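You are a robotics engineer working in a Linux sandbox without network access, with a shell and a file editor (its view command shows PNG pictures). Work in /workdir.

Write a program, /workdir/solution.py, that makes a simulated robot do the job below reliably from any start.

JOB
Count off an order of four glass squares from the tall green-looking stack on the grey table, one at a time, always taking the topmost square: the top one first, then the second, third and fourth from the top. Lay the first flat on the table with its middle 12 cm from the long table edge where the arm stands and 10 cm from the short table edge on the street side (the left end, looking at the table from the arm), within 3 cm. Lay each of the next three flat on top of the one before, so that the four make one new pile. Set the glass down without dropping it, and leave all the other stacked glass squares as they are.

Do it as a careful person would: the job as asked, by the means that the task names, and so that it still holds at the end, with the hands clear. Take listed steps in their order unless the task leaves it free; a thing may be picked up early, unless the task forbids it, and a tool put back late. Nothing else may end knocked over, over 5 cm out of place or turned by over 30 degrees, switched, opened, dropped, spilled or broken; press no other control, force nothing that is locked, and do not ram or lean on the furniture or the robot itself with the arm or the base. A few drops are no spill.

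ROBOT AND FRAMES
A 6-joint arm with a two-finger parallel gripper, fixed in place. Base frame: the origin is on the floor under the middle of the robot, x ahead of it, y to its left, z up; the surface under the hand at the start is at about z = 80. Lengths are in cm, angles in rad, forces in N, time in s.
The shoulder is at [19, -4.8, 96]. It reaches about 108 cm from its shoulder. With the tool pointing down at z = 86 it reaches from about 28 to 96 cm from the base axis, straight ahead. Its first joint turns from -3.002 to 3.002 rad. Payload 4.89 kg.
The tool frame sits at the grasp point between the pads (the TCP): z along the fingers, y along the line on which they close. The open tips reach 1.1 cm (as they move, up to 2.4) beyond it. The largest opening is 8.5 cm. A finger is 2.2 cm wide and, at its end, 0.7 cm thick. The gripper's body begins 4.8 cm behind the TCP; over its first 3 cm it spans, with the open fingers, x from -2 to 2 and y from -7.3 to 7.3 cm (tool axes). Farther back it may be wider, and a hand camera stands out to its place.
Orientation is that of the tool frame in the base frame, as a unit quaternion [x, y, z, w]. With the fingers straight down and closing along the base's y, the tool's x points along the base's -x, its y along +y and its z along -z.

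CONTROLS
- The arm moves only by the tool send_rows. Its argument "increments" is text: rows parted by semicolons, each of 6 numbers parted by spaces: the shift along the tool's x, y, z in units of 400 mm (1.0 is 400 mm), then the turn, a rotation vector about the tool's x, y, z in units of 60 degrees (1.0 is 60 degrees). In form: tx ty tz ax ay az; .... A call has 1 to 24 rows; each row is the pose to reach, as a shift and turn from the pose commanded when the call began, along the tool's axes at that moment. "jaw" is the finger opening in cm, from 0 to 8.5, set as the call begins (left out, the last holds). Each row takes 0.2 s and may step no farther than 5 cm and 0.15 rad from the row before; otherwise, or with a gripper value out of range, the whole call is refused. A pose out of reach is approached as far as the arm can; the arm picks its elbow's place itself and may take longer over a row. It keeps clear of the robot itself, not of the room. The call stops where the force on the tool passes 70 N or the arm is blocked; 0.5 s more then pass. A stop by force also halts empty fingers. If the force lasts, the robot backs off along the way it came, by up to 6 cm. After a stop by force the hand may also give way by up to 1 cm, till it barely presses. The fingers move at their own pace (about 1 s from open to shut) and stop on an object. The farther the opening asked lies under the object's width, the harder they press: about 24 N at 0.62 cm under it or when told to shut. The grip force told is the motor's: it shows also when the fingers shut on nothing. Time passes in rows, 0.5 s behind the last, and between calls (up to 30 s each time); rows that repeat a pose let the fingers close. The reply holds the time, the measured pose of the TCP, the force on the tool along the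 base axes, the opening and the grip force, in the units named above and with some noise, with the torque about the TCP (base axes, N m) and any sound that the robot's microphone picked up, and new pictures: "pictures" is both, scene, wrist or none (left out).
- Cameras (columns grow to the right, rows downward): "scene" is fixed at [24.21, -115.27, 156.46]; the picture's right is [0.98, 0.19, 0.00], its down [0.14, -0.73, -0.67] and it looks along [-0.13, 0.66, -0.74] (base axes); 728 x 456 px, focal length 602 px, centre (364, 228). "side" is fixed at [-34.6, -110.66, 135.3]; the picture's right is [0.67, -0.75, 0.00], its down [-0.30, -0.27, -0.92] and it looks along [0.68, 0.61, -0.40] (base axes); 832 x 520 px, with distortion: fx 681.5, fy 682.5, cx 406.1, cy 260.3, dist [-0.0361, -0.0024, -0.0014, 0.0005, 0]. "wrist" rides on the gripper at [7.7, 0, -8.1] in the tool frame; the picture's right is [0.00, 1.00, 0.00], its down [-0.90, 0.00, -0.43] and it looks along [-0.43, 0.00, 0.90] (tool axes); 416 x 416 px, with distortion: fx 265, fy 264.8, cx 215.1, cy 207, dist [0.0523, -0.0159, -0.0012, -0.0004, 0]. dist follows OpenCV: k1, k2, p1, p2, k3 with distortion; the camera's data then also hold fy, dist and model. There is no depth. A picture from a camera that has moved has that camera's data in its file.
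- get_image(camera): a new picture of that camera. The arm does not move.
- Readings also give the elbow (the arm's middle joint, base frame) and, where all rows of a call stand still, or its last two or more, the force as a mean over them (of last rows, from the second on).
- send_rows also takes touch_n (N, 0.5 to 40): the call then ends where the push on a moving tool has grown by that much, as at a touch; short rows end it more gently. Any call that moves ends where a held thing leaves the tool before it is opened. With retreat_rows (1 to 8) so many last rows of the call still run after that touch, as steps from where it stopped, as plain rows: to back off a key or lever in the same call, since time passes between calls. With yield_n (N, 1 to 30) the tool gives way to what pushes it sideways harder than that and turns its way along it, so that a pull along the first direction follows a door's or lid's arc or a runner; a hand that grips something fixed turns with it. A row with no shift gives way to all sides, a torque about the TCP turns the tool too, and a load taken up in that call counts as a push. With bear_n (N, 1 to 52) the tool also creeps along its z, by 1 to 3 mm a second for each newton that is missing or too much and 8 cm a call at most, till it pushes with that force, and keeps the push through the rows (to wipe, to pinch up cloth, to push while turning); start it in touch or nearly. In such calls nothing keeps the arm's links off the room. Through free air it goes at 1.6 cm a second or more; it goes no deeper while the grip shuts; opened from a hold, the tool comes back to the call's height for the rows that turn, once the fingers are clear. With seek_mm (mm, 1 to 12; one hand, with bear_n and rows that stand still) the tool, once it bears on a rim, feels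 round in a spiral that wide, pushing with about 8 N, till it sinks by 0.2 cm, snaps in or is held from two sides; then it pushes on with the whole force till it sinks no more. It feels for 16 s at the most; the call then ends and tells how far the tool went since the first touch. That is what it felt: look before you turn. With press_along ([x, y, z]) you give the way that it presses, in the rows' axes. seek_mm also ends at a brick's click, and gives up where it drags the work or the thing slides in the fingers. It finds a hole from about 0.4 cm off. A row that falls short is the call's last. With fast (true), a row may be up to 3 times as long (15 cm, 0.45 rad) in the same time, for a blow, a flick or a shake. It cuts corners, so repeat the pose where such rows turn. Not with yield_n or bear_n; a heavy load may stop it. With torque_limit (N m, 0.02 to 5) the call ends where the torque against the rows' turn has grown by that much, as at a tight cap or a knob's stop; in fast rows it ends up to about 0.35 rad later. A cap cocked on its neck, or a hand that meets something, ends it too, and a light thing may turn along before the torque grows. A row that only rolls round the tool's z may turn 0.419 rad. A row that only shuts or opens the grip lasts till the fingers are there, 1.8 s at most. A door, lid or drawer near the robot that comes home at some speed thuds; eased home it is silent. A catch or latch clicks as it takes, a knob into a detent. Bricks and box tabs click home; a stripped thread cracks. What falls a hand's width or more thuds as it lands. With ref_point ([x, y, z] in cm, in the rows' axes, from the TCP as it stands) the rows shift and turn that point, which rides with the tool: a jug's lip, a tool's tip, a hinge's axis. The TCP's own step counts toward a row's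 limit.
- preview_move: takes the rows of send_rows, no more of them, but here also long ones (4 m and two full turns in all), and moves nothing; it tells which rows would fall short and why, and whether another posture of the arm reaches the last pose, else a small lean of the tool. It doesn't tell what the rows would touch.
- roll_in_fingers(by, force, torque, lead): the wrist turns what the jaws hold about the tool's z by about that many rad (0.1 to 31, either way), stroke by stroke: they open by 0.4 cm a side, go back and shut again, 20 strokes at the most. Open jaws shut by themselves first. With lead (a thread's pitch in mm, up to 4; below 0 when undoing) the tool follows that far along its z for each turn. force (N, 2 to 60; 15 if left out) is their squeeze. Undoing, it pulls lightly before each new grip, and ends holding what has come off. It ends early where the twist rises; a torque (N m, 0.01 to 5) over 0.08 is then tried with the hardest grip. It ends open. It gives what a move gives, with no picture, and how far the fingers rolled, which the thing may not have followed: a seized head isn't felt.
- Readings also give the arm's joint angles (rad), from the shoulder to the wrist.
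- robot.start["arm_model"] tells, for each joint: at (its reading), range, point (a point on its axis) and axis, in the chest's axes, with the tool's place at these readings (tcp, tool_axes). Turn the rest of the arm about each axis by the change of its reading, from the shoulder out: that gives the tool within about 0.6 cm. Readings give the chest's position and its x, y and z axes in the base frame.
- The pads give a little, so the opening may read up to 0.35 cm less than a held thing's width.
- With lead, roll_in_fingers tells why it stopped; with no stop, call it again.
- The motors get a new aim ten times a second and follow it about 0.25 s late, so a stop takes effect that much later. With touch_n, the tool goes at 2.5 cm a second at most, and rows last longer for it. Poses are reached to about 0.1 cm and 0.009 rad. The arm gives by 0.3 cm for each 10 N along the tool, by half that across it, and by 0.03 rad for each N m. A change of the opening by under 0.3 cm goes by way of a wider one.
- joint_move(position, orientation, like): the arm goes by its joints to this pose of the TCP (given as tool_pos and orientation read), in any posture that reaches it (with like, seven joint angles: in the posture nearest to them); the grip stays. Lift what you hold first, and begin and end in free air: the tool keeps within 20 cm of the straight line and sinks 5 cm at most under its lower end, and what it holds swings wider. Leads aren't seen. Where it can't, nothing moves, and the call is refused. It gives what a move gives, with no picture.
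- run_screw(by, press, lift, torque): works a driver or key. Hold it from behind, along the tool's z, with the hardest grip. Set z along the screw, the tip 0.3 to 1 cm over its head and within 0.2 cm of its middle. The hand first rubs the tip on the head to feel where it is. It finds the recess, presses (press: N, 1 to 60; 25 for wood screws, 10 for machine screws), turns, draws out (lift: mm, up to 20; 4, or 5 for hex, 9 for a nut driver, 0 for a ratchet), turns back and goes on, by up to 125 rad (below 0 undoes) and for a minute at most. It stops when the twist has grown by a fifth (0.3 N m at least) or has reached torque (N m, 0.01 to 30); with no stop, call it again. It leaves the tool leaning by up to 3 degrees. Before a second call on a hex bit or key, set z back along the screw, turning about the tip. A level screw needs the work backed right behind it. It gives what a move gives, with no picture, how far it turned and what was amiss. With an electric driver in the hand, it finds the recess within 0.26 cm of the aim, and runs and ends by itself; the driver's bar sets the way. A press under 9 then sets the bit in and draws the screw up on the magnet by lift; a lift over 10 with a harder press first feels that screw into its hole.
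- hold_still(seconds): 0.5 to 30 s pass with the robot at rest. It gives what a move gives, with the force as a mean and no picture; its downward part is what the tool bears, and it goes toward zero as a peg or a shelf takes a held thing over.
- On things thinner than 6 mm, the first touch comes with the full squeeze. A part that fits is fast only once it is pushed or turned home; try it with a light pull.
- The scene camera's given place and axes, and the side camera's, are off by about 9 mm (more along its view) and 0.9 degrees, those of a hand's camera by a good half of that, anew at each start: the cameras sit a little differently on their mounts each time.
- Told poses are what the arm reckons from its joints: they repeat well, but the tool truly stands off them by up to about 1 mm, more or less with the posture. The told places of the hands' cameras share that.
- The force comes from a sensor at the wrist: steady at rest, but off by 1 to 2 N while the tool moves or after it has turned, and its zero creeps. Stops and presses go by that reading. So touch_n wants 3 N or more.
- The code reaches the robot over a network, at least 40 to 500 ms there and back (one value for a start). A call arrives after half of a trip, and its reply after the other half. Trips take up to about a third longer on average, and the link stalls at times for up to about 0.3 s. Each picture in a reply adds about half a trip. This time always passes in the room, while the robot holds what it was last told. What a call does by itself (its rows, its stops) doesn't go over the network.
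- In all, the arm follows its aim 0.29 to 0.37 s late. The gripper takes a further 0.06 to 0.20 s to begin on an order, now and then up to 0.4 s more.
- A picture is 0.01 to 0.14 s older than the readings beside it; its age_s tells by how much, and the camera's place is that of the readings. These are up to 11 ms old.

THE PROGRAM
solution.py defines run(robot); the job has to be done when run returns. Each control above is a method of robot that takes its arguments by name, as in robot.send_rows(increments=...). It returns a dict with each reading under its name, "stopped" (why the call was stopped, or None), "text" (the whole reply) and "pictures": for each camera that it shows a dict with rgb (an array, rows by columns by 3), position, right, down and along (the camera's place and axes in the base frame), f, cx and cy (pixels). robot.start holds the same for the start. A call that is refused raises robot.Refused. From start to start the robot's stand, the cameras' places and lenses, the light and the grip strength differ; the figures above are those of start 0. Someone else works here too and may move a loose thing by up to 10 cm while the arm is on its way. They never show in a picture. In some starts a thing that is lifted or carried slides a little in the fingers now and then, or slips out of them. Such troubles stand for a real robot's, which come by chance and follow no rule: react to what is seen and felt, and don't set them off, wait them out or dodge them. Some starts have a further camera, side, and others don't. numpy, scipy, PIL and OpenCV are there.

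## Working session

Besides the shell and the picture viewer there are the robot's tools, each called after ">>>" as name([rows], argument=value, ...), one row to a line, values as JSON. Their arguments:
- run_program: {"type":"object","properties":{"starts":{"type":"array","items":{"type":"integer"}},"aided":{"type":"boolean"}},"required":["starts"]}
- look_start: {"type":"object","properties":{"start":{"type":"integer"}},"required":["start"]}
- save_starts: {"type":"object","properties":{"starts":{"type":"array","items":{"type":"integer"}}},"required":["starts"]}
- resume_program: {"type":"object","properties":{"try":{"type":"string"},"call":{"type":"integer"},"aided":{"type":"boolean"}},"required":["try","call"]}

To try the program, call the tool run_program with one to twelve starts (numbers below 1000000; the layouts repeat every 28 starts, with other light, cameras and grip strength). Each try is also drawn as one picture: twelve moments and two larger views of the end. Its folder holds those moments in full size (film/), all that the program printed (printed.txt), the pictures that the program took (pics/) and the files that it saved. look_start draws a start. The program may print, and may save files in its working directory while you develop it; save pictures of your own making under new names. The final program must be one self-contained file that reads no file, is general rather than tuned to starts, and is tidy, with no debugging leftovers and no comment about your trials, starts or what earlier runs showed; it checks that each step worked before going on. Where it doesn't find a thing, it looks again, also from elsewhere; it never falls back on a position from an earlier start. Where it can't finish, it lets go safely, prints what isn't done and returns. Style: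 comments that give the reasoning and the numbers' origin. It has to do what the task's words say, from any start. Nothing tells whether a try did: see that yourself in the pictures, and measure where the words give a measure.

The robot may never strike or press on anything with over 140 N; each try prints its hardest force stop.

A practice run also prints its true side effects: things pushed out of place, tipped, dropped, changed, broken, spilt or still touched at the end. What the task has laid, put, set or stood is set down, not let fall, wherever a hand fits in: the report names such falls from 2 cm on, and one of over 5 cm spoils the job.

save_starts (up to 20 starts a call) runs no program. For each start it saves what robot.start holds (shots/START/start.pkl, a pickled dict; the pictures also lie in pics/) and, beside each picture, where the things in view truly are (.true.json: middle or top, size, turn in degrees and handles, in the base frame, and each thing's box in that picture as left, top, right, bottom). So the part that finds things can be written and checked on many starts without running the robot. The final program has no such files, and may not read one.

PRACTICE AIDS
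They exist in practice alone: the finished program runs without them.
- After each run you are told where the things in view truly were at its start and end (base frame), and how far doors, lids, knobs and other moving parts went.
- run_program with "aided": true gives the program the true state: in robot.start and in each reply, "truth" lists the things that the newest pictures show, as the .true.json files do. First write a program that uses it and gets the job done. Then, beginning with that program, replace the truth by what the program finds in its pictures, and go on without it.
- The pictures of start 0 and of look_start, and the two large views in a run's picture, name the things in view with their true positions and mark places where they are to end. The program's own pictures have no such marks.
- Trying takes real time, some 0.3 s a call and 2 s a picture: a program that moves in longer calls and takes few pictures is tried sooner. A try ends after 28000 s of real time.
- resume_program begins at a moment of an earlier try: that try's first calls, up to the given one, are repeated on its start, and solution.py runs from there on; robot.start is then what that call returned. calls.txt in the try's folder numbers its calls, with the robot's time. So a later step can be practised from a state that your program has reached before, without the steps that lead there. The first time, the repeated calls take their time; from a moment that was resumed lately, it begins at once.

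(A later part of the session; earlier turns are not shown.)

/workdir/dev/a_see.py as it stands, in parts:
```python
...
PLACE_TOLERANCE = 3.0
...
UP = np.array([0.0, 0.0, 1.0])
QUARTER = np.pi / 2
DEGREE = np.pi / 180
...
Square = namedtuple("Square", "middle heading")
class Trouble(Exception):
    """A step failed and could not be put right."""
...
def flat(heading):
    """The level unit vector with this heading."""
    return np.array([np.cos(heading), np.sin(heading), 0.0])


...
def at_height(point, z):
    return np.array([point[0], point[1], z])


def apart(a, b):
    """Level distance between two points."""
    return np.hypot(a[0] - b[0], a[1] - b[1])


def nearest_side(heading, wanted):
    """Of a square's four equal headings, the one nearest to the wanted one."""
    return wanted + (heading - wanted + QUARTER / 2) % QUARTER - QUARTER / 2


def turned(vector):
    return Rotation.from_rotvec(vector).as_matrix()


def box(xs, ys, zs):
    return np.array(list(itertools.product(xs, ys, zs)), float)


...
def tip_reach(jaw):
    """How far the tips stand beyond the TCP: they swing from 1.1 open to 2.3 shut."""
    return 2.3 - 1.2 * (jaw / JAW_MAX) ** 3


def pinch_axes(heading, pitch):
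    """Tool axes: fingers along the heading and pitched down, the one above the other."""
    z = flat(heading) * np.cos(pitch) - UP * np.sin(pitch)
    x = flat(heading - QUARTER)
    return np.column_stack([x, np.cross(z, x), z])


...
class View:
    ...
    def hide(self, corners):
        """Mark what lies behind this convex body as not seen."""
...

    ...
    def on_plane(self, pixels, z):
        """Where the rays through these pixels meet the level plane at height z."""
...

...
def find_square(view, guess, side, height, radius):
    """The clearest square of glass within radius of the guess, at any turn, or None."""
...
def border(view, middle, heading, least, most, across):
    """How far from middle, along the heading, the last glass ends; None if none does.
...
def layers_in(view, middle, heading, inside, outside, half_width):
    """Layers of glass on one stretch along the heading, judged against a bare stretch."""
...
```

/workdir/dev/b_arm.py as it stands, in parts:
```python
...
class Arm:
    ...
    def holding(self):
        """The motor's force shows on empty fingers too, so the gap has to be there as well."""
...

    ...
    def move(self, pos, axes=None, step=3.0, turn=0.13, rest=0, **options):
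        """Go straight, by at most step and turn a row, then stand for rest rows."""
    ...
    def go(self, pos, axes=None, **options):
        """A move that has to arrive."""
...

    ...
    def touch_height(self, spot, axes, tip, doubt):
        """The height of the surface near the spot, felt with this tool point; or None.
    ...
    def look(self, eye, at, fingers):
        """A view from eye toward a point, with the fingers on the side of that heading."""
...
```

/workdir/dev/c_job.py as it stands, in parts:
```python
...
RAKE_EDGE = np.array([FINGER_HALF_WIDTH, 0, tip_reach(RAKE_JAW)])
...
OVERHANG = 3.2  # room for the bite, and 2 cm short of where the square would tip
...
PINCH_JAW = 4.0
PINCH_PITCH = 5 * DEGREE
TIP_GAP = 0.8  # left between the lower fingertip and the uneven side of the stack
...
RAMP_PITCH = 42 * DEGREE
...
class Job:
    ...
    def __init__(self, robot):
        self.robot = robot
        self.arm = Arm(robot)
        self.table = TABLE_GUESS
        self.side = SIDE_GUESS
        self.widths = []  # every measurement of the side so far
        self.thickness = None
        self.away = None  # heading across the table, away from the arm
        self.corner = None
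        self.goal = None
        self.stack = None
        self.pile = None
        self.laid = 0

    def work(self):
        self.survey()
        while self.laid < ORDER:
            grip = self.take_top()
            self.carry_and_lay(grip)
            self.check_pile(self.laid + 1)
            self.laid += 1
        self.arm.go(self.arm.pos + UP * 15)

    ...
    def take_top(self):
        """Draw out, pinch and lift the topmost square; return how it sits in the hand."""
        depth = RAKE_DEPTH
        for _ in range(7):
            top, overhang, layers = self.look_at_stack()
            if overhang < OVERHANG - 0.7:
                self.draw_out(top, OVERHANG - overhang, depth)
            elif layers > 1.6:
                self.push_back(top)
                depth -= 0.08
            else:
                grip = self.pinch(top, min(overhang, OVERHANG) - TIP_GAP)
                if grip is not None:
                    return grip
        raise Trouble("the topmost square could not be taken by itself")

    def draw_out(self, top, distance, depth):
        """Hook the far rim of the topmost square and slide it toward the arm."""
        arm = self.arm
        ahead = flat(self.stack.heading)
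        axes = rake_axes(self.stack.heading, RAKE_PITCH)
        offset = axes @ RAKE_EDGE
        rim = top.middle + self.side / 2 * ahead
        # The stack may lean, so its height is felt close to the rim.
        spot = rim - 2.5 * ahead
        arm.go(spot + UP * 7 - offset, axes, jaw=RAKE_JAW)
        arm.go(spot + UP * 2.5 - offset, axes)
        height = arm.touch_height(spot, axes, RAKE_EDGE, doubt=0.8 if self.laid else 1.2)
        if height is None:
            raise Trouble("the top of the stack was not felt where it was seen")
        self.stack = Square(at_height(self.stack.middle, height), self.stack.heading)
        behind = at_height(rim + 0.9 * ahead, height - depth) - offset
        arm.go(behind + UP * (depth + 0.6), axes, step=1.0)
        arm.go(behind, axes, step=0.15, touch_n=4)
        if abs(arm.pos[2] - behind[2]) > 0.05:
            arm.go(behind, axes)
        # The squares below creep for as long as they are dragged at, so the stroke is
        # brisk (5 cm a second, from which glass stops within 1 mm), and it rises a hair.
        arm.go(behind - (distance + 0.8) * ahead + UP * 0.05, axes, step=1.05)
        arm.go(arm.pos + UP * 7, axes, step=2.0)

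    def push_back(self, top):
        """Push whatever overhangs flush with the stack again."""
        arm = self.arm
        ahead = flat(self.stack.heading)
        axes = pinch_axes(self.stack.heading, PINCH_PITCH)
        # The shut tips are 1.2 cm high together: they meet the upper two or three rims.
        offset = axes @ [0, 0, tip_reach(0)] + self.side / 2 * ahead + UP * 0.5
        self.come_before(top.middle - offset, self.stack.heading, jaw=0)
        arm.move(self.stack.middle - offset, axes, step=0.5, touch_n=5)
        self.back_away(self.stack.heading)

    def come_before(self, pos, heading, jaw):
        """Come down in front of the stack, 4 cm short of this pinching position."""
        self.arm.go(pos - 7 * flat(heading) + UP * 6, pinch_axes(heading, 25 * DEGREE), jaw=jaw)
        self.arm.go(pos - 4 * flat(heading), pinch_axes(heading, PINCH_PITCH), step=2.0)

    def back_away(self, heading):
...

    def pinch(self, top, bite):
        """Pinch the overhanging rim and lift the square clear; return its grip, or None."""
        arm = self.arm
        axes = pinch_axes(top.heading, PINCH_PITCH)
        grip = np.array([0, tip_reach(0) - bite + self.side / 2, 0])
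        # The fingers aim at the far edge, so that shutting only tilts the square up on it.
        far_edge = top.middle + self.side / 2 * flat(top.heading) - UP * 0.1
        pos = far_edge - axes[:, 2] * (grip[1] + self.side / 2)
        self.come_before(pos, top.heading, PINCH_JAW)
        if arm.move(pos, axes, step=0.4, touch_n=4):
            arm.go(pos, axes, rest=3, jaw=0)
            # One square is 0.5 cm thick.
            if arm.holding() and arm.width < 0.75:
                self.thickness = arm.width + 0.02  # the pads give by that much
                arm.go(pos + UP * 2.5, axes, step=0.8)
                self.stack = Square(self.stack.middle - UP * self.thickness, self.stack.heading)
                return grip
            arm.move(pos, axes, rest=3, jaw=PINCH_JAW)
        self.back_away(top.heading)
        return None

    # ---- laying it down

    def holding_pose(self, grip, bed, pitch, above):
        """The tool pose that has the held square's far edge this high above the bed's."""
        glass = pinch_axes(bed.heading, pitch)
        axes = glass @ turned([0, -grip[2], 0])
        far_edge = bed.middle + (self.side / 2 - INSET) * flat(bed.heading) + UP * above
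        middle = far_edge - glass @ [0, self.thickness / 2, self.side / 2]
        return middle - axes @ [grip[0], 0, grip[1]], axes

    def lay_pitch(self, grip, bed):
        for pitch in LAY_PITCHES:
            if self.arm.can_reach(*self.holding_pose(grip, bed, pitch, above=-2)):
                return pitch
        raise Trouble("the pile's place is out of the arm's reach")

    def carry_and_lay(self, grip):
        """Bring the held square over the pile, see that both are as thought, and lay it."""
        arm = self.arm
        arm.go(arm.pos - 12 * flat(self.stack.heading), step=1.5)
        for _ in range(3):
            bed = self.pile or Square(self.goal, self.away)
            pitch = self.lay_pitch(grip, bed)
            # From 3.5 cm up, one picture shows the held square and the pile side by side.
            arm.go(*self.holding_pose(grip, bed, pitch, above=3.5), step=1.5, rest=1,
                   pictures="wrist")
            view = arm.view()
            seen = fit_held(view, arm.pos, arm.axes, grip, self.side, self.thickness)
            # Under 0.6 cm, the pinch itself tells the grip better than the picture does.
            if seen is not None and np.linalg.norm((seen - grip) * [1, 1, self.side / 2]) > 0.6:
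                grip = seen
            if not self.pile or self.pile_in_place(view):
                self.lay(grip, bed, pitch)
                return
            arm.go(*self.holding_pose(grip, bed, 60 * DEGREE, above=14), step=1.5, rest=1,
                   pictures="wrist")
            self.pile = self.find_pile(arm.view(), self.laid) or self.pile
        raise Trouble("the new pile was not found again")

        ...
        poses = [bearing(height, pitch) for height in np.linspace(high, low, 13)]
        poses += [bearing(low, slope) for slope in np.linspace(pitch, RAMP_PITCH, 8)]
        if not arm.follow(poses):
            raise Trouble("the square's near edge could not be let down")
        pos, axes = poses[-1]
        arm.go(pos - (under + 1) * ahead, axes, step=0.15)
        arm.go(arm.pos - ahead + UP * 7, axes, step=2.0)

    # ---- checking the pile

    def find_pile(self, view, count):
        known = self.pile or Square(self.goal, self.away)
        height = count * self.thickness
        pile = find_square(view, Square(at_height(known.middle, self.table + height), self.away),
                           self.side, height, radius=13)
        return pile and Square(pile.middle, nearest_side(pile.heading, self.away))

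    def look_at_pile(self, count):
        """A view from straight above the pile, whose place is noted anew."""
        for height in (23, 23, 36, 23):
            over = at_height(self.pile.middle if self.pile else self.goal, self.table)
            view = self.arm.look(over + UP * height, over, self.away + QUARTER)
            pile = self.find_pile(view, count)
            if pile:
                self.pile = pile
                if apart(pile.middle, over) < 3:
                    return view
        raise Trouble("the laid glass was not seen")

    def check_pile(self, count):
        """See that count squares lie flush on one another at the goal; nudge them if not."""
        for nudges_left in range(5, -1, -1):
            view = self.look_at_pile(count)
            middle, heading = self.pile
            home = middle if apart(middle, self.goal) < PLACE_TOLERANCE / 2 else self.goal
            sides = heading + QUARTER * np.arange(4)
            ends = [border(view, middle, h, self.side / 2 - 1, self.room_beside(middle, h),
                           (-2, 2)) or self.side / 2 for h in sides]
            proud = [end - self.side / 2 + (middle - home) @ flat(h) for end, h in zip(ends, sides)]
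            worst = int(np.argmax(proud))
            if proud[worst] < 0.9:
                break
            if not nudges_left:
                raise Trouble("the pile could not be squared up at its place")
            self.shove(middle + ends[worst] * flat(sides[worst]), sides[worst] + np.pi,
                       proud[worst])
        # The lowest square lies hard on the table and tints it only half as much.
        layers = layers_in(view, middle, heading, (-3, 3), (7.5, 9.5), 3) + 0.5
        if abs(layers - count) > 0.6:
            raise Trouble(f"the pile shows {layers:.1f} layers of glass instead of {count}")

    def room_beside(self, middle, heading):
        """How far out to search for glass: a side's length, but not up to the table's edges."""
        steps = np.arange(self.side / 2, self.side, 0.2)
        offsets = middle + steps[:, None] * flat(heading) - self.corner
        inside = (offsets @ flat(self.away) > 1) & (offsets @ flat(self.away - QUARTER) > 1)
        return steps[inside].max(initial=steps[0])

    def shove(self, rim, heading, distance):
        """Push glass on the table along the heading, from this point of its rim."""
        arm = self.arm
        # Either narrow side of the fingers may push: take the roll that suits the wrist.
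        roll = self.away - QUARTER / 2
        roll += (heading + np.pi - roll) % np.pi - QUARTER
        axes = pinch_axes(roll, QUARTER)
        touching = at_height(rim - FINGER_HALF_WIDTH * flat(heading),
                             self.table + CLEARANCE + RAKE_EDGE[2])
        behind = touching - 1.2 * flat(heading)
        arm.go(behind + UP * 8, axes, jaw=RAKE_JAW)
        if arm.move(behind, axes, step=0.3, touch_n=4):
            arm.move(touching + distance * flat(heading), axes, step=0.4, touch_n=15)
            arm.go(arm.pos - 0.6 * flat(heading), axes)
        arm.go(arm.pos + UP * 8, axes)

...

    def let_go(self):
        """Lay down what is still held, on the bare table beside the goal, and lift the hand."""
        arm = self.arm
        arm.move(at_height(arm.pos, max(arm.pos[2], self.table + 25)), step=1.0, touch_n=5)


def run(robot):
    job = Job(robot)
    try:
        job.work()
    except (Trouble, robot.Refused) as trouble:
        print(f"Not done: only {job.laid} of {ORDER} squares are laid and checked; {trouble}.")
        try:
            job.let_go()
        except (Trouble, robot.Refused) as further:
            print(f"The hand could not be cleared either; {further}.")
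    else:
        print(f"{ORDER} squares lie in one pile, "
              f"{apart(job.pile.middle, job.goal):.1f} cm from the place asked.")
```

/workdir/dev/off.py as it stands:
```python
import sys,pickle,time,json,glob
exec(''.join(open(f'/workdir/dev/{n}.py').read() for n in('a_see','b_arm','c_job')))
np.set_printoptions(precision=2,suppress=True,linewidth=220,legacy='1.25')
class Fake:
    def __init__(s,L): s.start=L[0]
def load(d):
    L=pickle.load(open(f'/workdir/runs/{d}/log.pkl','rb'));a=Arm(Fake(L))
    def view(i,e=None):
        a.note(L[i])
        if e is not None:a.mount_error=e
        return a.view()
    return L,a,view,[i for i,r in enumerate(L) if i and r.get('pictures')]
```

>>> run_program(starts=[6,101,233,347,1058,2719,4242,77777])

```text
start 6: the program ran to its end; ended at 339 s after 133 calls; force stops 0; side effects: none; picture: runs/012_start6/film.png
truly, at the start (base frame, cm): top square of the stack middle [26.6, -87.5, 97.3], turned -179.0 degrees; cutting table street corner top [26.0, -61.0, 80.0], turned 180.0 degrees; stacked glass square middle [26.5, -87.7, 96.8], turned -180.0 degrees; stacked glass square middle [26.7, -87.4, 96.3], turned -180.0 degrees; stacked glass square middle [26.6, -87.4, 95.8], turned 180.0 degrees
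truly, at the end (base frame, cm): top square of the stack middle [28.6, -56.6, 80.2], turned 180.0 degrees; cutting table street corner top [26.0, -61.0, 80.0], turned 180.0 degrees; stacked glass square middle [28.5, -56.2, 80.7], turned 179.0 degrees; stacked glass square middle [28.6, -55.7, 81.2], turned 179.0 degrees; stacked glass square middle [28.6, -55.1, 81.7], turned 179.0 degrees; stacked glass square middle [26.3, -86.9, 95.4], turned -179.0 degrees; stacked glass square middle [26.4, -86.9, 94.9], turned -179.0 degrees; stacked glass square middle [26.4, -86.7, 93.9], turned -179.0 degrees; stacked glass square middle [26.4, -87.0, 94.4], turned -179.0 degrees; stacked glass square middle [26.4, -86.9, 93.4], turned -179.0 degrees; tenth square from the top of the stack middle [26.4, -87.0, 92.9], turned -179.0 degrees; stacked glass square middle [26.4, -86.8, 92.4], turned -179.0 degrees; stacked glass square middle [26.5, -86.8, 91.9], turned -178.0 degrees; stacked glass square middle [26.5, -86.8, 91.4], turned 180.0 degrees; stacked glass square middle [26.4, -86.9, 90.9], turned -180.0 degrees; stacked glass square middle [26.5, -86.7, 90.5], turned -179.0 degrees
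4 squares lie in one pile, 1.2 cm from the place asked.

start 101: the program ran to its end; ended at 350 s after 138 calls; force stops 0; side effects: none; picture: runs/012_start101/film.png
truly, at the start (base frame, cm): top square of the stack middle [31.5, -82.5, 97.3], turned -179.0 degrees; cutting table street corner top [31.0, -56.0, 80.0], turned 180.0 degrees; stacked glass square middle [31.5, -82.7, 96.8], turned -180.0 degrees; stacked glass square middle [31.6, -82.4, 96.3], turned -180.0 degrees; stacked glass square middle [31.6, -82.4, 95.8], turned 180.0 degrees
truly, at the end (base frame, cm): top square of the stack middle [33.3, -52.6, 80.2], turned -179.0 degrees; cutting table street corner top [31.0, -56.0, 80.0], turned 180.0 degrees; stacked glass square middle [33.2, -52.6, 80.7], turned -179.0 degrees; stacked glass square middle [33.3, -52.6, 81.2], turned -178.0 degrees; stacked glass square middle [33.2, -52.0, 81.7], turned -178.0 degrees; stacked glass square middle [31.3, -81.9, 95.4], turned -179.0 degrees; stacked glass square middle [31.3, -81.9, 94.9], turned -179.0 degrees; stacked glass square middle [31.4, -82.0, 94.4], turned -179.0 degrees; stacked glass square middle [31.4, -81.7, 93.9], turned -179.0 degrees; stacked glass square middle [31.4, -81.9, 93.4], turned -179.0 degrees; tenth square from the top of the stack middle [31.4, -82.0, 92.9], turned -179.0 degrees; stacked glass square middle [31.3, -81.8, 92.4], turned -179.0 degrees; stacked glass square middle [31.4, -81.8, 91.9], turned -178.0 degrees; stacked glass square middle [31.5, -81.8, 91.4], turned 180.0 degrees; stacked glass square middle [31.3, -81.9, 90.9], turned -180.0 degrees; stacked glass square middle [31.5, -81.7, 90.5], turned -179.0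 degrees
4 squares lie in one pile, 0.3 cm from the place asked.

start 233: the program ran to its end; ended at 368 s after 138 calls; force stops 0; side effects: none; picture: runs/012_start233/film.png
truly, at the start (base frame, cm): top square of the stack middle [26.6, -82.5, 97.3], turned -179.0 degrees; cutting table street corner top [26.0, -56.0, 80.0], turned 180.0 degrees; stacked glass square middle [26.5, -82.7, 96.8], turned -180.0 degrees; stacked glass square middle [26.7, -82.4, 96.3], turned -180.0 degrees; stacked glass square middle [26.6, -82.4, 95.8], turned 180.0 degrees; stacked glass square middle [26.4, -82.4, 95.3], turned -179.0 degrees; stacked glass square middle [26.5, -82.4, 94.8], turned -179.0 degrees; stacked glass square middle [26.6, -82.4, 94.3], turned -179.0 degrees; stacked glass square middle [26.5, -82.2, 93.8], turned -179.0 degrees; stacked glass square middle [26.6, -82.3, 93.3], turned -179.0 degrees; tenth square from the top of the stack middle [26.6, -82.3, 92.8], turned -179.0 degrees; stacked glass square middle [26.5, -82.2, 92.3], turned -179.0 degrees; stacked glass square middle [26.6, -82.1, 91.9], turned -178.0 degrees; stacked glass square middle [26.6, -82.2, 91.4], turned 180.0 degrees
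truly, at the end (base frame, cm): top square of the stack middle [28.6, -51.9, 80.2], turned 180.0 degrees; cutting table street corner top [26.0, -56.0, 80.0], turned 180.0 degrees; stacked glass square middle [28.6, -51.9, 80.7], turned 179.0 degrees; stacked glass square middle [28.7, -51.2, 81.2], turned 179.0 degrees; stacked glass square middle [28.7, -51.2, 81.7], turned 180.0 degrees; stacked glass square middle [26.3, -81.8, 95.4], turned -179.0 degrees; stacked glass square middle [26.4, -81.9, 94.9], turned -179.0 degrees; stacked glass square middle [26.4, -81.9, 94.4], turned -179.0 degrees; stacked glass square middle [26.4, -81.7, 93.9], turned -179.0 degrees; stacked glass square middle [26.4, -81.8, 93.4], turned -179.0 degrees; tenth square from the top of the stack middle [26.4, -81.9, 92.9], turned -179.0 degrees; stacked glass square middle [26.4, -81.7, 92.4], turned -179.0 degrees; stacked glass square middle [26.5, -81.7, 91.9], turned -178.0 degrees; stacked glass square middle [26.5, -81.8, 91.4], turned 180.0 degrees; stacked glass square middle [26.4, -81.8, 90.9], turned -180.0 degrees; stacked glass square middle [26.5, -81.7, 90.5], turned -179.0 degrees
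4 squares lie in one pile, 0.8 cm from the place asked.

start 347: the program ran to its end; ended at 389 s after 141 calls; force stops 0; side effects: none; picture: runs/012_start347/film.png
truly, at the start (base frame, cm): top square of the stack middle [26.5, -87.5, 97.3], turned -179.0 degrees; cutting table street corner top [26.0, -61.0, 80.0], turned 180.0 degrees; stacked glass square middle [26.5, -87.7, 96.8], turned -180.0 degrees; stacked glass square middle [26.6, -87.4, 96.3], turned -180.0 degrees; stacked glass square middle [26.6, -87.4, 95.8], turned 180.0 degrees; stacked glass square middle [26.4, -87.4, 95.3], turned -179.0 degrees; stacked glass square middle [26.5, -87.4, 94.8], turned -179.0 degrees; stacked glass square middle [26.5, -87.4, 94.3], turned -179.0 degrees
truly, at the end (base frame, cm): top square of the stack middle [28.5, -57.1, 80.2], turned 180.0 degrees; cutting table street corner top [26.0, -61.0, 80.0], turned 180.0 degrees; stacked glass square middle [28.5, -57.1, 80.7], turned 180.0 degrees; stacked glass square middle [28.6, -56.4, 81.2], turned 180.0 degrees; stacked glass square middle [28.6, -56.4, 81.7], turned 180.0 degrees; stacked glass square middle [26.2, -86.8, 95.4], turned -178.0 degrees; stacked glass square middle [26.3, -86.9, 94.9], turned -179.0 degrees; stacked glass square middle [26.3, -86.9, 94.4], turned -178.0 degrees; stacked glass square middle [26.3, -86.7, 93.9], turned -179.0 degrees; stacked glass square middle [26.3, -86.8, 93.4], turned -179.0 degrees; tenth square from the top of the stack middle [26.3, -86.9, 92.9], turned -179.0 degrees; stacked glass square middle [26.3, -86.7, 92.4], turned -179.0 degrees; stacked glass square middle [26.4, -86.7, 91.9], turned -178.0 degrees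; stacked glass square middle [26.4, -86.8, 91.4], turned 180.0 degrees; stacked glass square middle [26.3, -86.8, 90.9], turned -180.0 degrees; stacked glass square middle [26.5, -86.7, 90.5], turned -179.0 degrees
4 squares lie in one pile, 0.6 cm from the place asked.

start 1058: the program ran to its end; ended at 339 s after 138 calls; force stops 0; side effects: none; picture: runs/012_start1058/film.png
truly, at the start (base frame, cm): top square of the stack middle [31.5, -82.5, 97.3], turned -179.0 degrees; cutting table street corner top [31.0, -56.0, 80.0], turned 180.0 degrees; stacked glass square middle [31.5, -82.7, 96.8], turned -180.0 degrees; stacked glass square middle [31.6, -82.4, 96.3], turned -180.0 degrees; stacked glass square middle [31.6, -82.4, 95.8], turned 180.0 degrees
truly, at the end (base frame, cm): top square of the stack middle [33.6, -51.7, 80.2], turned -179.0 degrees; cutting table street corner top [31.0, -56.0, 80.0], turned 180.0 degrees; stacked glass square middle [33.6, -51.7, 80.7], turned -179.0 degrees; stacked glass square middle [33.5, -51.7, 81.2], turned -178.0 degrees; stacked glass square middle [33.5, -51.7, 81.7], turned -178.0 degrees; stacked glass square middle [31.3, -82.0, 95.4], turned -179.0 degrees; stacked glass square middle [31.4, -82.0, 94.9], turned -179.0 degrees; stacked glass square middle [31.4, -81.8, 93.9], turned -179.0 degrees; stacked glass square middle [31.4, -82.0, 94.4], turned -179.0 degrees; stacked glass square middle [31.4, -81.9, 93.4], turned -179.0 degrees; tenth square from the top of the stack middle [31.4, -82.0, 92.9], turned -179.0 degrees; stacked glass square middle [31.3, -81.8, 92.4], turned -179.0 degrees; stacked glass square middle [31.4, -81.9, 91.9], turned -178.0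 degrees; stacked glass square middle [31.5, -81.9, 91.4], turned 180.0 degrees; stacked glass square middle [31.3, -81.9, 90.9], turned -180.0 degrees; stacked glass square middle [31.5, -81.8, 90.5], turned -179.0 degrees
4 squares lie in one pile, 0.1 cm from the place asked.

start 2719: the program ran to its end; ended at 315 s after 136 calls; force stops 0; side effects: none; picture: runs/012_start2719/film.png
truly, at the start (base frame, cm): top square of the stack middle [26.6, -77.5, 97.3], turned -179.0 degrees; cutting table street corner top [26.0, -51.0, 80.0], turned 180.0 degrees; stacked glass square middle [26.5, -77.7, 96.8], turned -180.0 degrees; stacked glass square middle [26.7, -77.4, 96.3], turned -180.0 degrees; stacked glass square middle [26.6, -77.4, 95.8], turned 180.0 degrees
truly, at the end (base frame, cm): top square of the stack middle [28.6, -46.4, 80.2], turned 180.0 degrees; cutting table street corner top [26.0, -51.0, 80.0], turned 180.0 degrees; stacked glass square middle [28.6, -46.1, 80.7], turned 180.0 degrees; stacked glass square middle [28.7, -46.0, 81.2], turned 179.0 degrees; stacked glass square middle [28.8, -45.6, 81.7], turned 179.0 degrees; stacked glass square middle [26.3, -77.0, 95.4], turned -179.0 degrees; stacked glass square middle [26.4, -77.1, 94.9], turned -179.0 degrees; stacked glass square middle [26.4, -76.9, 93.9], turned -179.0 degrees; stacked glass square middle [26.4, -77.1, 94.4], turned -179.0 degrees; stacked glass square middle [26.4, -77.0, 93.4], turned -179.0 degrees; tenth square from the top of the stack middle [26.4, -77.1, 92.9], turned -179.0 degrees; stacked glass square middle [26.4, -76.9, 92.4], turned -179.0 degrees; stacked glass square middle [26.5, -76.9, 91.9], turned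 -178.0 degrees; stacked glass square middle [26.5, -77.0, 91.4], turned 180.0 degrees; stacked glass square middle [26.4, -77.0, 90.9], turned -180.0 degrees; stacked glass square middle [26.6, -76.8, 90.5], turned -179.0 degrees
4 squares lie in one pile, 0.9 cm from the place asked.

start 4242: the program ran to its end; ended at 363 s after 142 calls; force stops 0; side effects: none; picture: runs/012_start4242/film.png
truly, at the start (base frame, cm): top square of the stack middle [26.6, -82.5, 97.3], turned -179.0 degrees; cutting table street corner top [26.0, -56.0, 80.0], turned 180.0 degrees; stacked glass square middle [26.5, -82.7, 96.8], turned -180.0 degrees; stacked glass square middle [26.7, -82.4, 96.3], turned -180.0 degrees; stacked glass square middle [26.6, -82.4, 95.8], turned 180.0 degrees
truly, at the end (base frame, cm): top square of the stack middle [28.6, -52.0, 80.2], turned -179.0 degrees; cutting table street corner top [26.0, -56.0, 80.0], turned 180.0 degrees; stacked glass square middle [28.6, -52.0, 80.7], turned -179.0 degrees; stacked glass square middle [28.6, -52.0, 81.2], turned -180.0 degrees; stacked glass square middle [28.5, -52.0, 81.7], turned -180.0 degrees; stacked glass square middle [26.3, -81.9, 95.4], turned -179.0 degrees; stacked glass square middle [26.4, -82.0, 94.9], turned -179.0 degrees; stacked glass square middle [26.4, -81.8, 93.9], turned -179.0 degrees; stacked glass square middle [26.4, -82.0, 94.4], turned -179.0 degrees; stacked glass square middle [26.4, -81.9, 93.4], turned -179.0 degrees; tenth square from the top of the stack middle [26.4, -82.0, 92.9], turned -179.0 degrees; stacked glass square middle [26.4, -81.8, 92.4], turned -179.0 degrees; stacked glass square middle [26.5, -81.8, 91.9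], turned -178.0 degrees; stacked glass square middle [26.5, -81.9, 91.4], turned 180.0 degrees; stacked glass square middle [26.4, -81.9, 90.9], turned -180.0 degrees; stacked glass square middle [26.5, -81.7, 90.5], turned -179.0 degrees
4 squares lie in one pile, 0.1 cm from the place asked.

start 77777: the program ran to its end; ended at 345 s after 140 calls; force stops 0; side effects: none; picture: runs/012_start77777/film.png
truly, at the start (base frame, cm): top square of the stack middle [26.6, -87.5, 97.3], turned -179.0 degrees; cutting table street corner top [26.0, -61.0, 80.0], turned 180.0 degrees; stacked glass square middle [26.5, -87.7, 96.8], turned -180.0 degrees; stacked glass square middle [26.7, -87.4, 96.3], turned -180.0 degrees; stacked glass square middle [26.6, -87.4, 95.8], turned 180.0 degrees
truly, at the end (base frame, cm): top square of the stack middle [28.7, -57.1, 80.2], turned -179.0 degrees; cutting table street corner top [26.0, -61.0, 80.0], turned 180.0 degrees; stacked glass square middle [28.7, -57.1, 80.7], turned -179.0 degrees; stacked glass square middle [28.6, -57.1, 81.2], turned -178.0 degrees; stacked glass square middle [28.6, -57.2, 81.7], turned -177.0 degrees; stacked glass square middle [26.3, -86.9, 95.4], turned -179.0 degrees; stacked glass square middle [26.4, -87.0, 94.9], turned -179.0 degrees; stacked glass square middle [26.4, -86.8, 93.9], turned -179.0 degrees; stacked glass square middle [26.4, -87.0, 94.4], turned -179.0 degrees; stacked glass square middle [26.4, -86.9, 93.4], turned -179.0 degrees; tenth square from the top of the stack middle [26.4, -87.0, 92.9], turned -179.0 degrees; stacked glass square middle [26.3, -86.8, 92.4], turned -179.0 degrees; stacked glass square middle [26.4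, -86.8, 91.9], turned -178.0 degrees; stacked glass square middle [26.5, -86.9, 91.4], turned 180.0 degrees; stacked glass square middle [26.3, -86.9, 90.9], turned -180.0 degrees; stacked glass square middle [26.5, -86.7, 90.5], turned -179.0 degrees
4 squares lie in one pile, 0.0 cm from the place asked.
```

```bash
cd /workdir && cat > dev/scan.py <<'E'
import sys,glob,re,pickle,numpy as np
for d in sorted(glob.glob(f'/workdir/runs/{sys.argv[1]}_start*')):
    T=open(d+'/trace.txt').read().split('\n');nums=lambda s:[float(x) for x in re.findall(r'-?\d+\.?\d*',s)]
    held=[]
    for l in T:
        if l.startswith('fit_held'):
            a,b=l.split('->');held.append('None' if 'None' in b else '%.1f/%.1f/%.2f'%tuple(np.array(nums(b))-nums(a)[3:6]))
    sh=['%.1f@%.1f'%(nums(l)[4],nums(l)[3]) for l in T if l.startswith('shove')]
    lay=[nums(l.split('->')[1])[0] for l in T if l.startswith('layers_in') and '(-3, 3)' in l]
    pit=[round(np.degrees(nums(l.split('->')[1])[0])) for l in T if l.startswith('lay_pitch')]
    odd=[l[:150] for l in T if ('stopped' in l and "'touch_n': 3" not in l) or 'SHORT' in l or "['" in l]
    L=pickle.load(open(d+'/log.pkl','rb'));txt=set()
    for r in L[1:]:
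        for l in r['text'].split('\n'): txt.add(re.sub(r'[-\d.]+','#',l)[:50])
    print(d.split('/')[-1],'held',held,'shove',sh,'layers',lay,'pitch',pit,'pip',sum('False' in l for l in T if l.startswith('pile_in')),'draws',sum(l.startswith('draw_out') for l in T),'Fmax %.1f'%max(np.linalg.norm(r['contact_force']) for r in L if 'contact_force' in r),'grip',max(r.get('finger_force',0) for r in L))
    for o in odd: print('     ',o)
    if len(sys.argv)>2: print(txt);break
E
python dev/scan.py 012; python dev/scan.py 012 1 | tail -1
```

```text
012_start101 held ['0.1/0.2/-0.00', '0.0/0.1/-0.00', '-0.0/-0.0/-0.00', '-0.0/0.1/0.01'] shove ['1.9@4.7'] layers [0.41, 1.42, 2.59, 3.65] pitch [28, 28, 28, 28] pip 0 draws 4 Fmax 4.4 grip 21.4
012_start1058 held ['0.0/0.1/-0.00', '0.0/0.2/0.00', '-0.0/0.0/-0.01', '-0.0/0.2/-0.01'] shove ['5.3@4.7'] layers [0.45, 1.6, 2.65, 3.57] pitch [28, 28, 28, 28] pip 0 draws 4 Fmax 3.5 grip 38.2
012_start233 held ['-0.1/0.2/-0.02', '-0.1/0.2/-0.01', '-0.0/0.2/-0.01', '-0.1/0.1/-0.01'] shove ['1.6@4.7'] layers [0.44, 1.53, 2.57, 3.46] pitch [28, 28, 28, 28] pip 0 draws 4 Fmax 9.6 grip 19.7
012_start2719 held ['-0.1/0.3/-0.01', '-0.0/0.4/0.00', '-0.1/0.2/0.00', '-0.0/0.4/-0.01'] shove [] layers [0.44, 1.49, 2.64, 3.58] pitch [33, 33, 33, 28] pip 0 draws 4 Fmax 8.6 grip 33.4
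012_start347 held ['0.0/0.1/-0.00', '-0.0/0.1/-0.00', '-0.1/0.2/-0.00', '-0.1/0.2/-0.00'] shove ['1.6@4.7'] layers [0.44, 1.57, 2.61, 3.51] pitch [28, 28, 28, 28] pip 0 draws 4 Fmax 9.1 grip 23.6
012_start4242 held ['-0.0/0.2/-0.01', '0.1/0.0/0.00', '0.1/0.0/0.00', '0.1/0.1/0.00'] shove ['2.0@4.7'] layers [0.49, 1.53, 2.48, 3.28] pitch [33, 28, 28, 28] pip 0 draws 4 Fmax 5.8 grip 29.2
012_start6 held ['0.0/0.0/0.00', '-0.0/0.1/0.00', '-0.1/0.0/-0.01', '-0.1/0.1/-0.00'] shove [] layers [0.45, 1.56, 2.61, 3.46] pitch [28, 28, 28, 28] pip 0 draws 4 Fmax 5.2 grip 42.2
012_start77777 held ['0.1/-0.0/-0.00', '0.1/-0.0/0.01', '0.1/0.0/0.01', '0.1/-0.0/-0.00'] shove ['2.2@4.7'] layers [0.45, 1.5, 2.43, 3.18] pitch [28, 28, 28, 28] pip 0 draws 4 Fmax 8.0 grip 26.5
{'tool_pos: [#, #, #]', 'orientation: [#, #, #, #]', 'joint angles: [#, #, #, #, #, #, #]', 'finger_force: #', 'stopped in row #: the force on the tool changed by', 'every row is in reach', 'contact_force: [#, #, #]', 'moment: [#, #, #]', 'chest position: [#, #, #]', "joints allow a turn about the tool's z of: [#, #]", 'grip_width: #', 'time_s: #', 'mean force: [#, #, #]', 'elbow: [#, #, #]', 'chest axes: [[#, #, #], [#, #, #], [#, #, #]]'}
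```

View /workdir/runs/012_start2719/film.png

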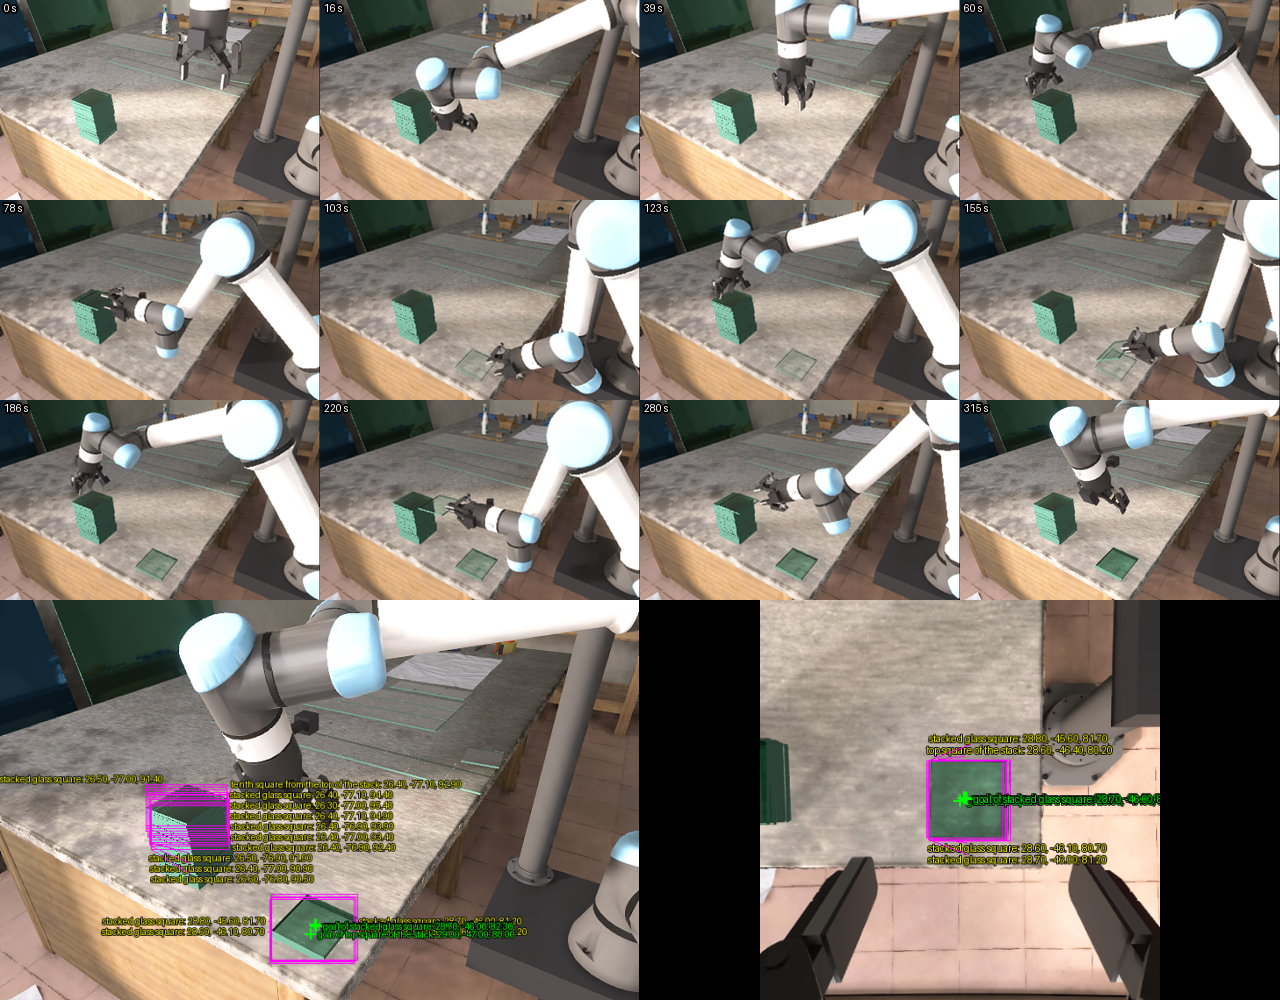

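```bash
cd /workdir && grep -B12 -A4 "^shove" runs/012_start1058/trace.txt | cut -c1-140 && cat > dev/show.py <<'E'
exec(open('/workdir/dev/off.py').read())
from PIL import Image
ims=[]
for spec in sys.argv[1:]:
    d,i=spec.split(':');L,a,view,I=load(d);i=int(i);v=view(i)
    rgb=np.asarray(L[i]['pictures']['wrist']['rgb'],np.uint8)
    g=np.clip((v.green+0.08)/0.45,0,1); g=cv2.applyColorMap((g*255).astype(np.uint8),cv2.COLORMAP_TURBO)[...,::-1].copy();g[v.free==0]//=2
    ims.append(np.vstack([rgb,g]))
im=Image.fromarray(np.hstack(ims));im.resize((im.width*3//4,im.height*3//4)).save('/workdir/dev/o.png')
E
```

```text
   #127 307.4 [33.32, -45.52, 85.12] F [0.6, 0.7, -0.1] w 4.0 {}   
   #128 312.1 [33.3, -42.58, 85.18] F [0.3, 0.1, 0.2] w 4.0 {}   
   #129 313.6 [33.28, -41.62, 92.14] F [0.4, 0.3, 0.0] w 4.0 {}   
lay (, [0.   5.68 0.  ], ([ 33.45 -50.85  81.54], -1.55), 0.49) -> None
   #130 316.5 [36.84, -50.84, 92.42] F [1.3, 1.0, 0.3] w 8.52 {'jaw': 8.5, 'pictures': 'wrist'}   
settle_square (, ([ 33.53 -50.34  82.04], -1.56), 10.91, 2.00) -> ([ 33.43 -50.28  82.04], -1.55)
   #131 320.0 [33.15, -38.67, 90.27] F [1.2, 1.9, 1.8] w 4.99 {'jaw': 5.0}   
   #132 325.5 [33.22, -38.74, 83.12] F [-0.1, 0.8, 0.2] w 4.99 {'touch_n': 4}   
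   #133 326.8 [33.2, -38.76, 82.28] F [0.0, 0.2, 0.3] w 4.99 {'touch_n': 4}   
   #134 330.9 [33.33, -45.18, 82.33] F [-0.6, 3.1, 1.4] w 4.99 {'touch_n': 15}   
   #135 331.8 [33.33, -44.65, 82.21] F [0.0, -0.5, -0.3] w 4.99 {}   
   #136 333.1 [33.33, -44.6, 90.23] F [-0.2, -0.2, -0.3] w 4.99 {}   
shove (, [ 33.23 -41.03  82.04], 4.73, 5.30) -> None
   #137 336.8 [36.82, -50.28, 92.38] F [0.2, -1.5, -1.8] w 8.52 {'jaw': 8.5, 'pictures': 'wrist'}   
settle_square (, ([ 33.54 -51.77  82.04], -1.56), 10.91, 2.00) -> ([ 33.51 -51.72  82.04], -1.54)
layers_in (, [ 33.51 -51.72  82.04], -1.54, (-3, 3), (7.50, 9.50), 3) -> 3.57
check_pile (, 4) -> None
```

```bash
cd /workdir && python dev/show.py 012_start1058:130 012_start1058:137 012_start77777:139 012_start6:132
```

```text
(no output)
```

View /workdir/dev/o.png

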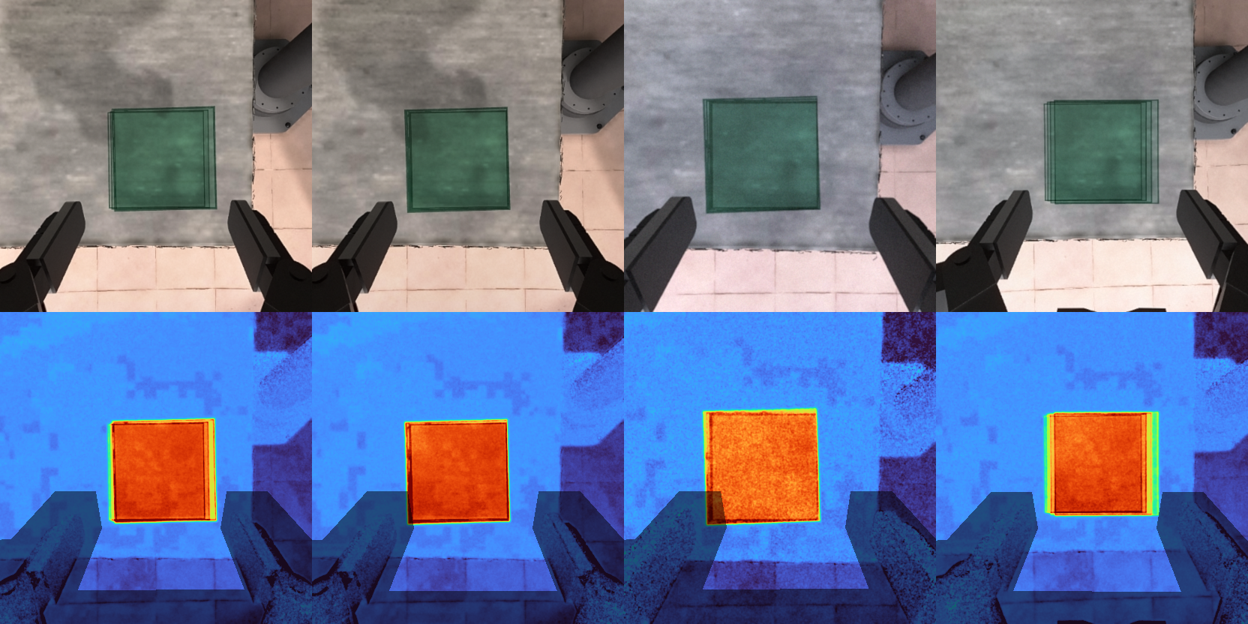

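```bash
cd /workdir && python - <<'E'
p='dev/c_job.py';s=open(p).read()
def rep(a,b,n=1):
    global s
    assert s.count(a)==n,(a,s.count(a))
    s=s.replace(a,b)
rep('''        self.pile = None
        self.laid = 0
''','''        self.pile = None
        self.grip = None  # the held square's middle (tool x, z) and its turn (about tool y)
        self.laid = 0
        self.layers_seen = 0
''')
rep('''            grip = self.take_top()
            self.carry_and_lay(grip)
''','''            self.take_top()
            self.carry_and_lay()
''')
rep('''        """Draw out, pinch and lift the topmost square; return how it sits in the hand."""''','''        """Draw out the topmost square and pinch it, looking anew after every step."""''')
rep('''            else:
                grip = self.pinch(top, min(overhang, OVERHANG) - TIP_GAP)
                if grip is not None:
                    return grip
''','''            elif self.pinch(top, min(overhang, OVERHANG) - TIP_GAP):
                return
''')
a=s.index("        height = arm.touch_height(spot, axes, RAKE_EDGE");b=s.index("    def push_back")
s=s[:a]+'''        height = arm.touch_height(spot, axes, RAKE_EDGE, doubt=1.2)
        # If the glass is not felt as it was seen, the hand leaves for another look.
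        if height is not None:
            self.stack = Square(at_height(self.stack.middle, height), self.stack.heading)
            behind = at_height(rim + 0.9 * ahead, height - depth) - offset
            arm.go(behind + UP * (depth + 0.6), axes, step=1.0)
            if arm.move(behind, axes, step=0.15, touch_n=4):
                if abs(arm.pos[2] - behind[2]) > 0.05:
                    arm.go(behind, axes)
                # The squares below creep for as long as they are dragged at, so the stroke
                # is brisk (from 10 cm a second, glass stops in 1.5 mm), and it rises a hair.
                arm.go(behind - (distance + 0.8) * ahead + UP * 0.05, axes, step=2.1)
        arm.go(arm.pos + UP * 7, axes, step=2.0)

'''+s[b:]
rep('''        self.come_before(top.middle - offset, self.stack.heading, jaw=0)
        arm.move(self.stack.middle - offset, axes, step=0.5, touch_n=5)
''','''        if self.come_before(top.middle - offset, self.stack.heading, jaw=0):
            arm.move(self.stack.middle - offset, axes, step=0.5, touch_n=5)
''')
rep('''        """Come down in front of the stack, 4 cm short of this pinching position."""
        self.arm.go(pos - 7 * flat(heading) + UP * 6, pinch_axes(heading, 25 * DEGREE), jaw=jaw)
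        self.arm.go(pos - 4 * flat(heading), pinch_axes(heading, PINCH_PITCH), step=2.0)
''','''        """Come down 4 cm short of this pinching position; tell whether the way was free."""
        arm = self.arm
        arm.go(pos - 7 * flat(heading) + UP * 6, pinch_axes(heading, 25 * DEGREE), jaw=jaw)
        return arm.move(pos - 4 * flat(heading), pinch_axes(heading, PINCH_PITCH), touch_n=6)
''')
rep('''        """Pinch the overhanging rim and lift the square clear; return its grip, or None."""''','''        """Pinch the overhanging rim; tell whether one square, and no more, is held."""''')
rep('''        grip = np.array([0, tip_reach(0) - bite + self.side / 2, 0])
''','''        self.grip = np.array([0, tip_reach(0) - bite + self.side / 2, 0])
''')
a=s.index("        pos = far_edge - axes[:, 2]");b=s.index("    # ---- laying it down")
s=s[:a]+'''        pos = far_edge - axes[:, 2] * (self.grip[1] + self.side / 2)
        if (self.come_before(pos, top.heading, PINCH_JAW)
                and arm.move(pos, axes, step=0.4, touch_n=4)):
            arm.move(pos, axes, rest=3, jaw=0)
            # One square is 0.5 cm thick.
            if arm.holding() and arm.width < 0.75:
                self.thickness = arm.width + 0.02  # the pads give by that much
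                return True
            arm.move(pos, axes, rest=3, jaw=PINCH_JAW)
        self.back_away(top.heading)
        return False

'''+s[b:]
rep('''            elif self.pinch(top, min(overhang, OVERHANG) - TIP_GAP):
                return
''','''            elif self.pinch(top, min(overhang, OVERHANG) - TIP_GAP):
                self.stack = Square(self.stack.middle - UP * self.thickness, self.stack.heading)
                return
''')
rep('''                self.thickness = arm.width + 0.02  # the pads give by that much
                return True
''','''                self.thickness = arm.width + 0.02  # the pads give by that much
                if arm.move(pos + UP * 1.5, axes, step=0.5) and arm.holding():
                    return True
''')
rep('''"""Pinch the overhanging rim; tell whether one square, and no more, is held."""''','''"""Pinch the overhanging rim and lift; tell whether just one square came up."""''')
rep('''"""Draw out the topmost square and pinch it, looking anew after every step."""''','''"""Draw out the topmost square and lift it, looking anew after every step."""''')
a=s.index("    # ---- laying it down");b=s.index("    # ---- checking the pile")
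m=s[a:b]
m=m.replace("self, grip, ","self, ").replace("(self, grip)","(self)").replace("(grip, bed","(bed").replace("grip[","self.grip[").replace("arm.axes, grip,","arm.axes, self.grip,").replace("(seen - grip)","(seen - self.grip)").replace("                grip = seen","                self.grip = seen")
s=s[:a]+m+s[b:]
a=s.index("    # ---- checking the pile");b=s.index("    def shove(")
s=s[:a]+'''    # ---- checking the pile

    def table_only(self, view):
        """Hide the stack and the floor: against red tiles, the table's edge looks like glass."""
        rows, columns = np.indices(view.free.shape)
        spots = view.on_plane(np.dstack([columns, rows]), self.table) - self.corner
        margin = np.minimum(spots @ flat(self.away), spots @ flat(self.away - QUARTER))
        view.free *= margin.reshape(rows.shape) > 0.7
        wide = (-self.side / 2 - 1, self.side / 2 + 1)
        block = box(wide, wide, (self.table - self.stack.middle[2], 0))
        view.hide(self.stack.middle + block @ turned(UP * self.stack.heading).T)
        return view

    def find_pile(self, view, count):
        known = self.pile or Square(self.goal, self.away)
        height = count * self.thickness
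        guess = Square(at_height(known.middle, self.table + height), self.away)
        pile = find_square(self.table_only(view), guess, self.side, height, radius=13)
        return pile and Square(pile.middle, nearest_side(pile.heading, self.away))

    def look_at_pile(self, count):
        """A view from straight above the pile, whose place is noted anew."""
        left = self.away + QUARTER
        for height in (24, 24, 36, 24):
            over = at_height(self.pile.middle if self.pile else self.goal, self.table)
            view = self.arm.look(over + UP * height, over + 3 * flat(left), left)
            pile = self.find_pile(view, count)
            if pile:
                self.pile = pile
                if apart(pile.middle, over) < 3:
                    return view
        raise Trouble("the laid glass was not seen")

    def check_pile(self, count):
        """See that count squares lie flush on one another at the goal; nudge them if not."""
        for nudges_left in range(6, -1, -1):
            view = self.look_at_pile(count)
            middle, heading = self.pile
            half = self.side / 2
            sides = heading + QUARTER * np.arange(4)
            ends = [border(view, middle, h, half - 1, 2 * half, (-2, 2)) or half for h in sides]
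            proud = [end - half + (middle - self.goal) @ flat(h) for end, h in zip(ends, sides)]
            worst = int(np.argmax(proud))
            # Borders are measured to about 0.2 cm, so 0.6 cm is a real step in the pile.
            if proud[worst] < 0.6 or not nudges_left:
                break
            self.shove(middle + ends[worst] * flat(sides[worst]), sides[worst] + np.pi,
                       proud[worst])
        if proud[worst] > PLACE_TOLERANCE / 2:
            raise Trouble("the pile could not be squared up at its place")
        # The lowest square lies hard on the table and tints it only half as much.
        layers = layers_in(view, middle, heading, (-3, 3), (half + 2, half + 4), 3)
        if not 0.25 < layers - self.layers_seen < 1.6:
            raise Trouble("the pile does not show one more layer of glass")
        self.layers_seen = layers

'''+s[b:]
a=s.index("    def let_go(");b=s.index("def run(robot)")
s=s[:a]+'''    def let_go(self):
        """Lay a square that is still held on the bare table, and take the hand clear."""
        arm = self.arm
        if arm.holding():
            beside = self.pile.middle if self.pile else self.goal
            spot = at_height(beside + 20 * flat(self.away - 60 * DEGREE), self.table)
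            bed = Square(spot, self.away)
            arm.go(at_height(arm.pos, max(arm.pos[2], self.table + 14)), step=1.5)
            arm.go(*self.holding_pose(bed, RAMP_PITCH, above=4), step=1.5)
            self.lay(bed, self.lay_pitch(bed))
        # Level fingers may be under glass, so they back out before they rise.
        arm.move(arm.pos - 5 * at_height(arm.axes[:, 2], 0), step=0.5, touch_n=6)
        arm.move(arm.pos + UP * 15, touch_n=6)


'''+s[b:]
open(p,'w').write(s)
E
cat dev/a_see.py dev/b_arm.py dev/c_job.py dev/z_log.py > solution.py && python -m pyflakes solution.py 2>&1 | head; grep -n "grip" dev/c_job.py | cut -c1-130
```

```text
python3.13: No module named pyflakes
43:        self.grip = None  # the held square's middle (tool x, z) and its turn (about tool y)
238:        self.grip = np.array([0, tip_reach(0) - bite + self.side / 2, 0])
241:        pos = far_edge - axes[:, 2] * (self.grip[1] + self.side / 2)
259:        axes = glass @ turned([0, -self.grip[2], 0])
262:        return middle - axes @ [self.grip[0], 0, self.grip[1]], axes
281:            seen = fit_held(view, arm.pos, arm.axes, self.grip, self.side, self.thickness)
282:            # Under 0.6 cm, the pinch itself tells the grip better than the picture does.
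283:            if seen is not None and np.linalg.norm((seen - self.grip) * [1, 1, self.side / 2]) > 0.6:
284:                self.grip = seen
314:        unturn = turned([0, -self.grip[2], 0])
315:        aside, _, under = unturn @ [-self.grip[0], 0, tip[2] - self.grip[1]] + [0, 0, self.side / 2]
324:               + (under + FINGER_HALF_WIDTH * abs(np.sin(self.grip[2]))) * np.sin(RAMP_PITCH))
```

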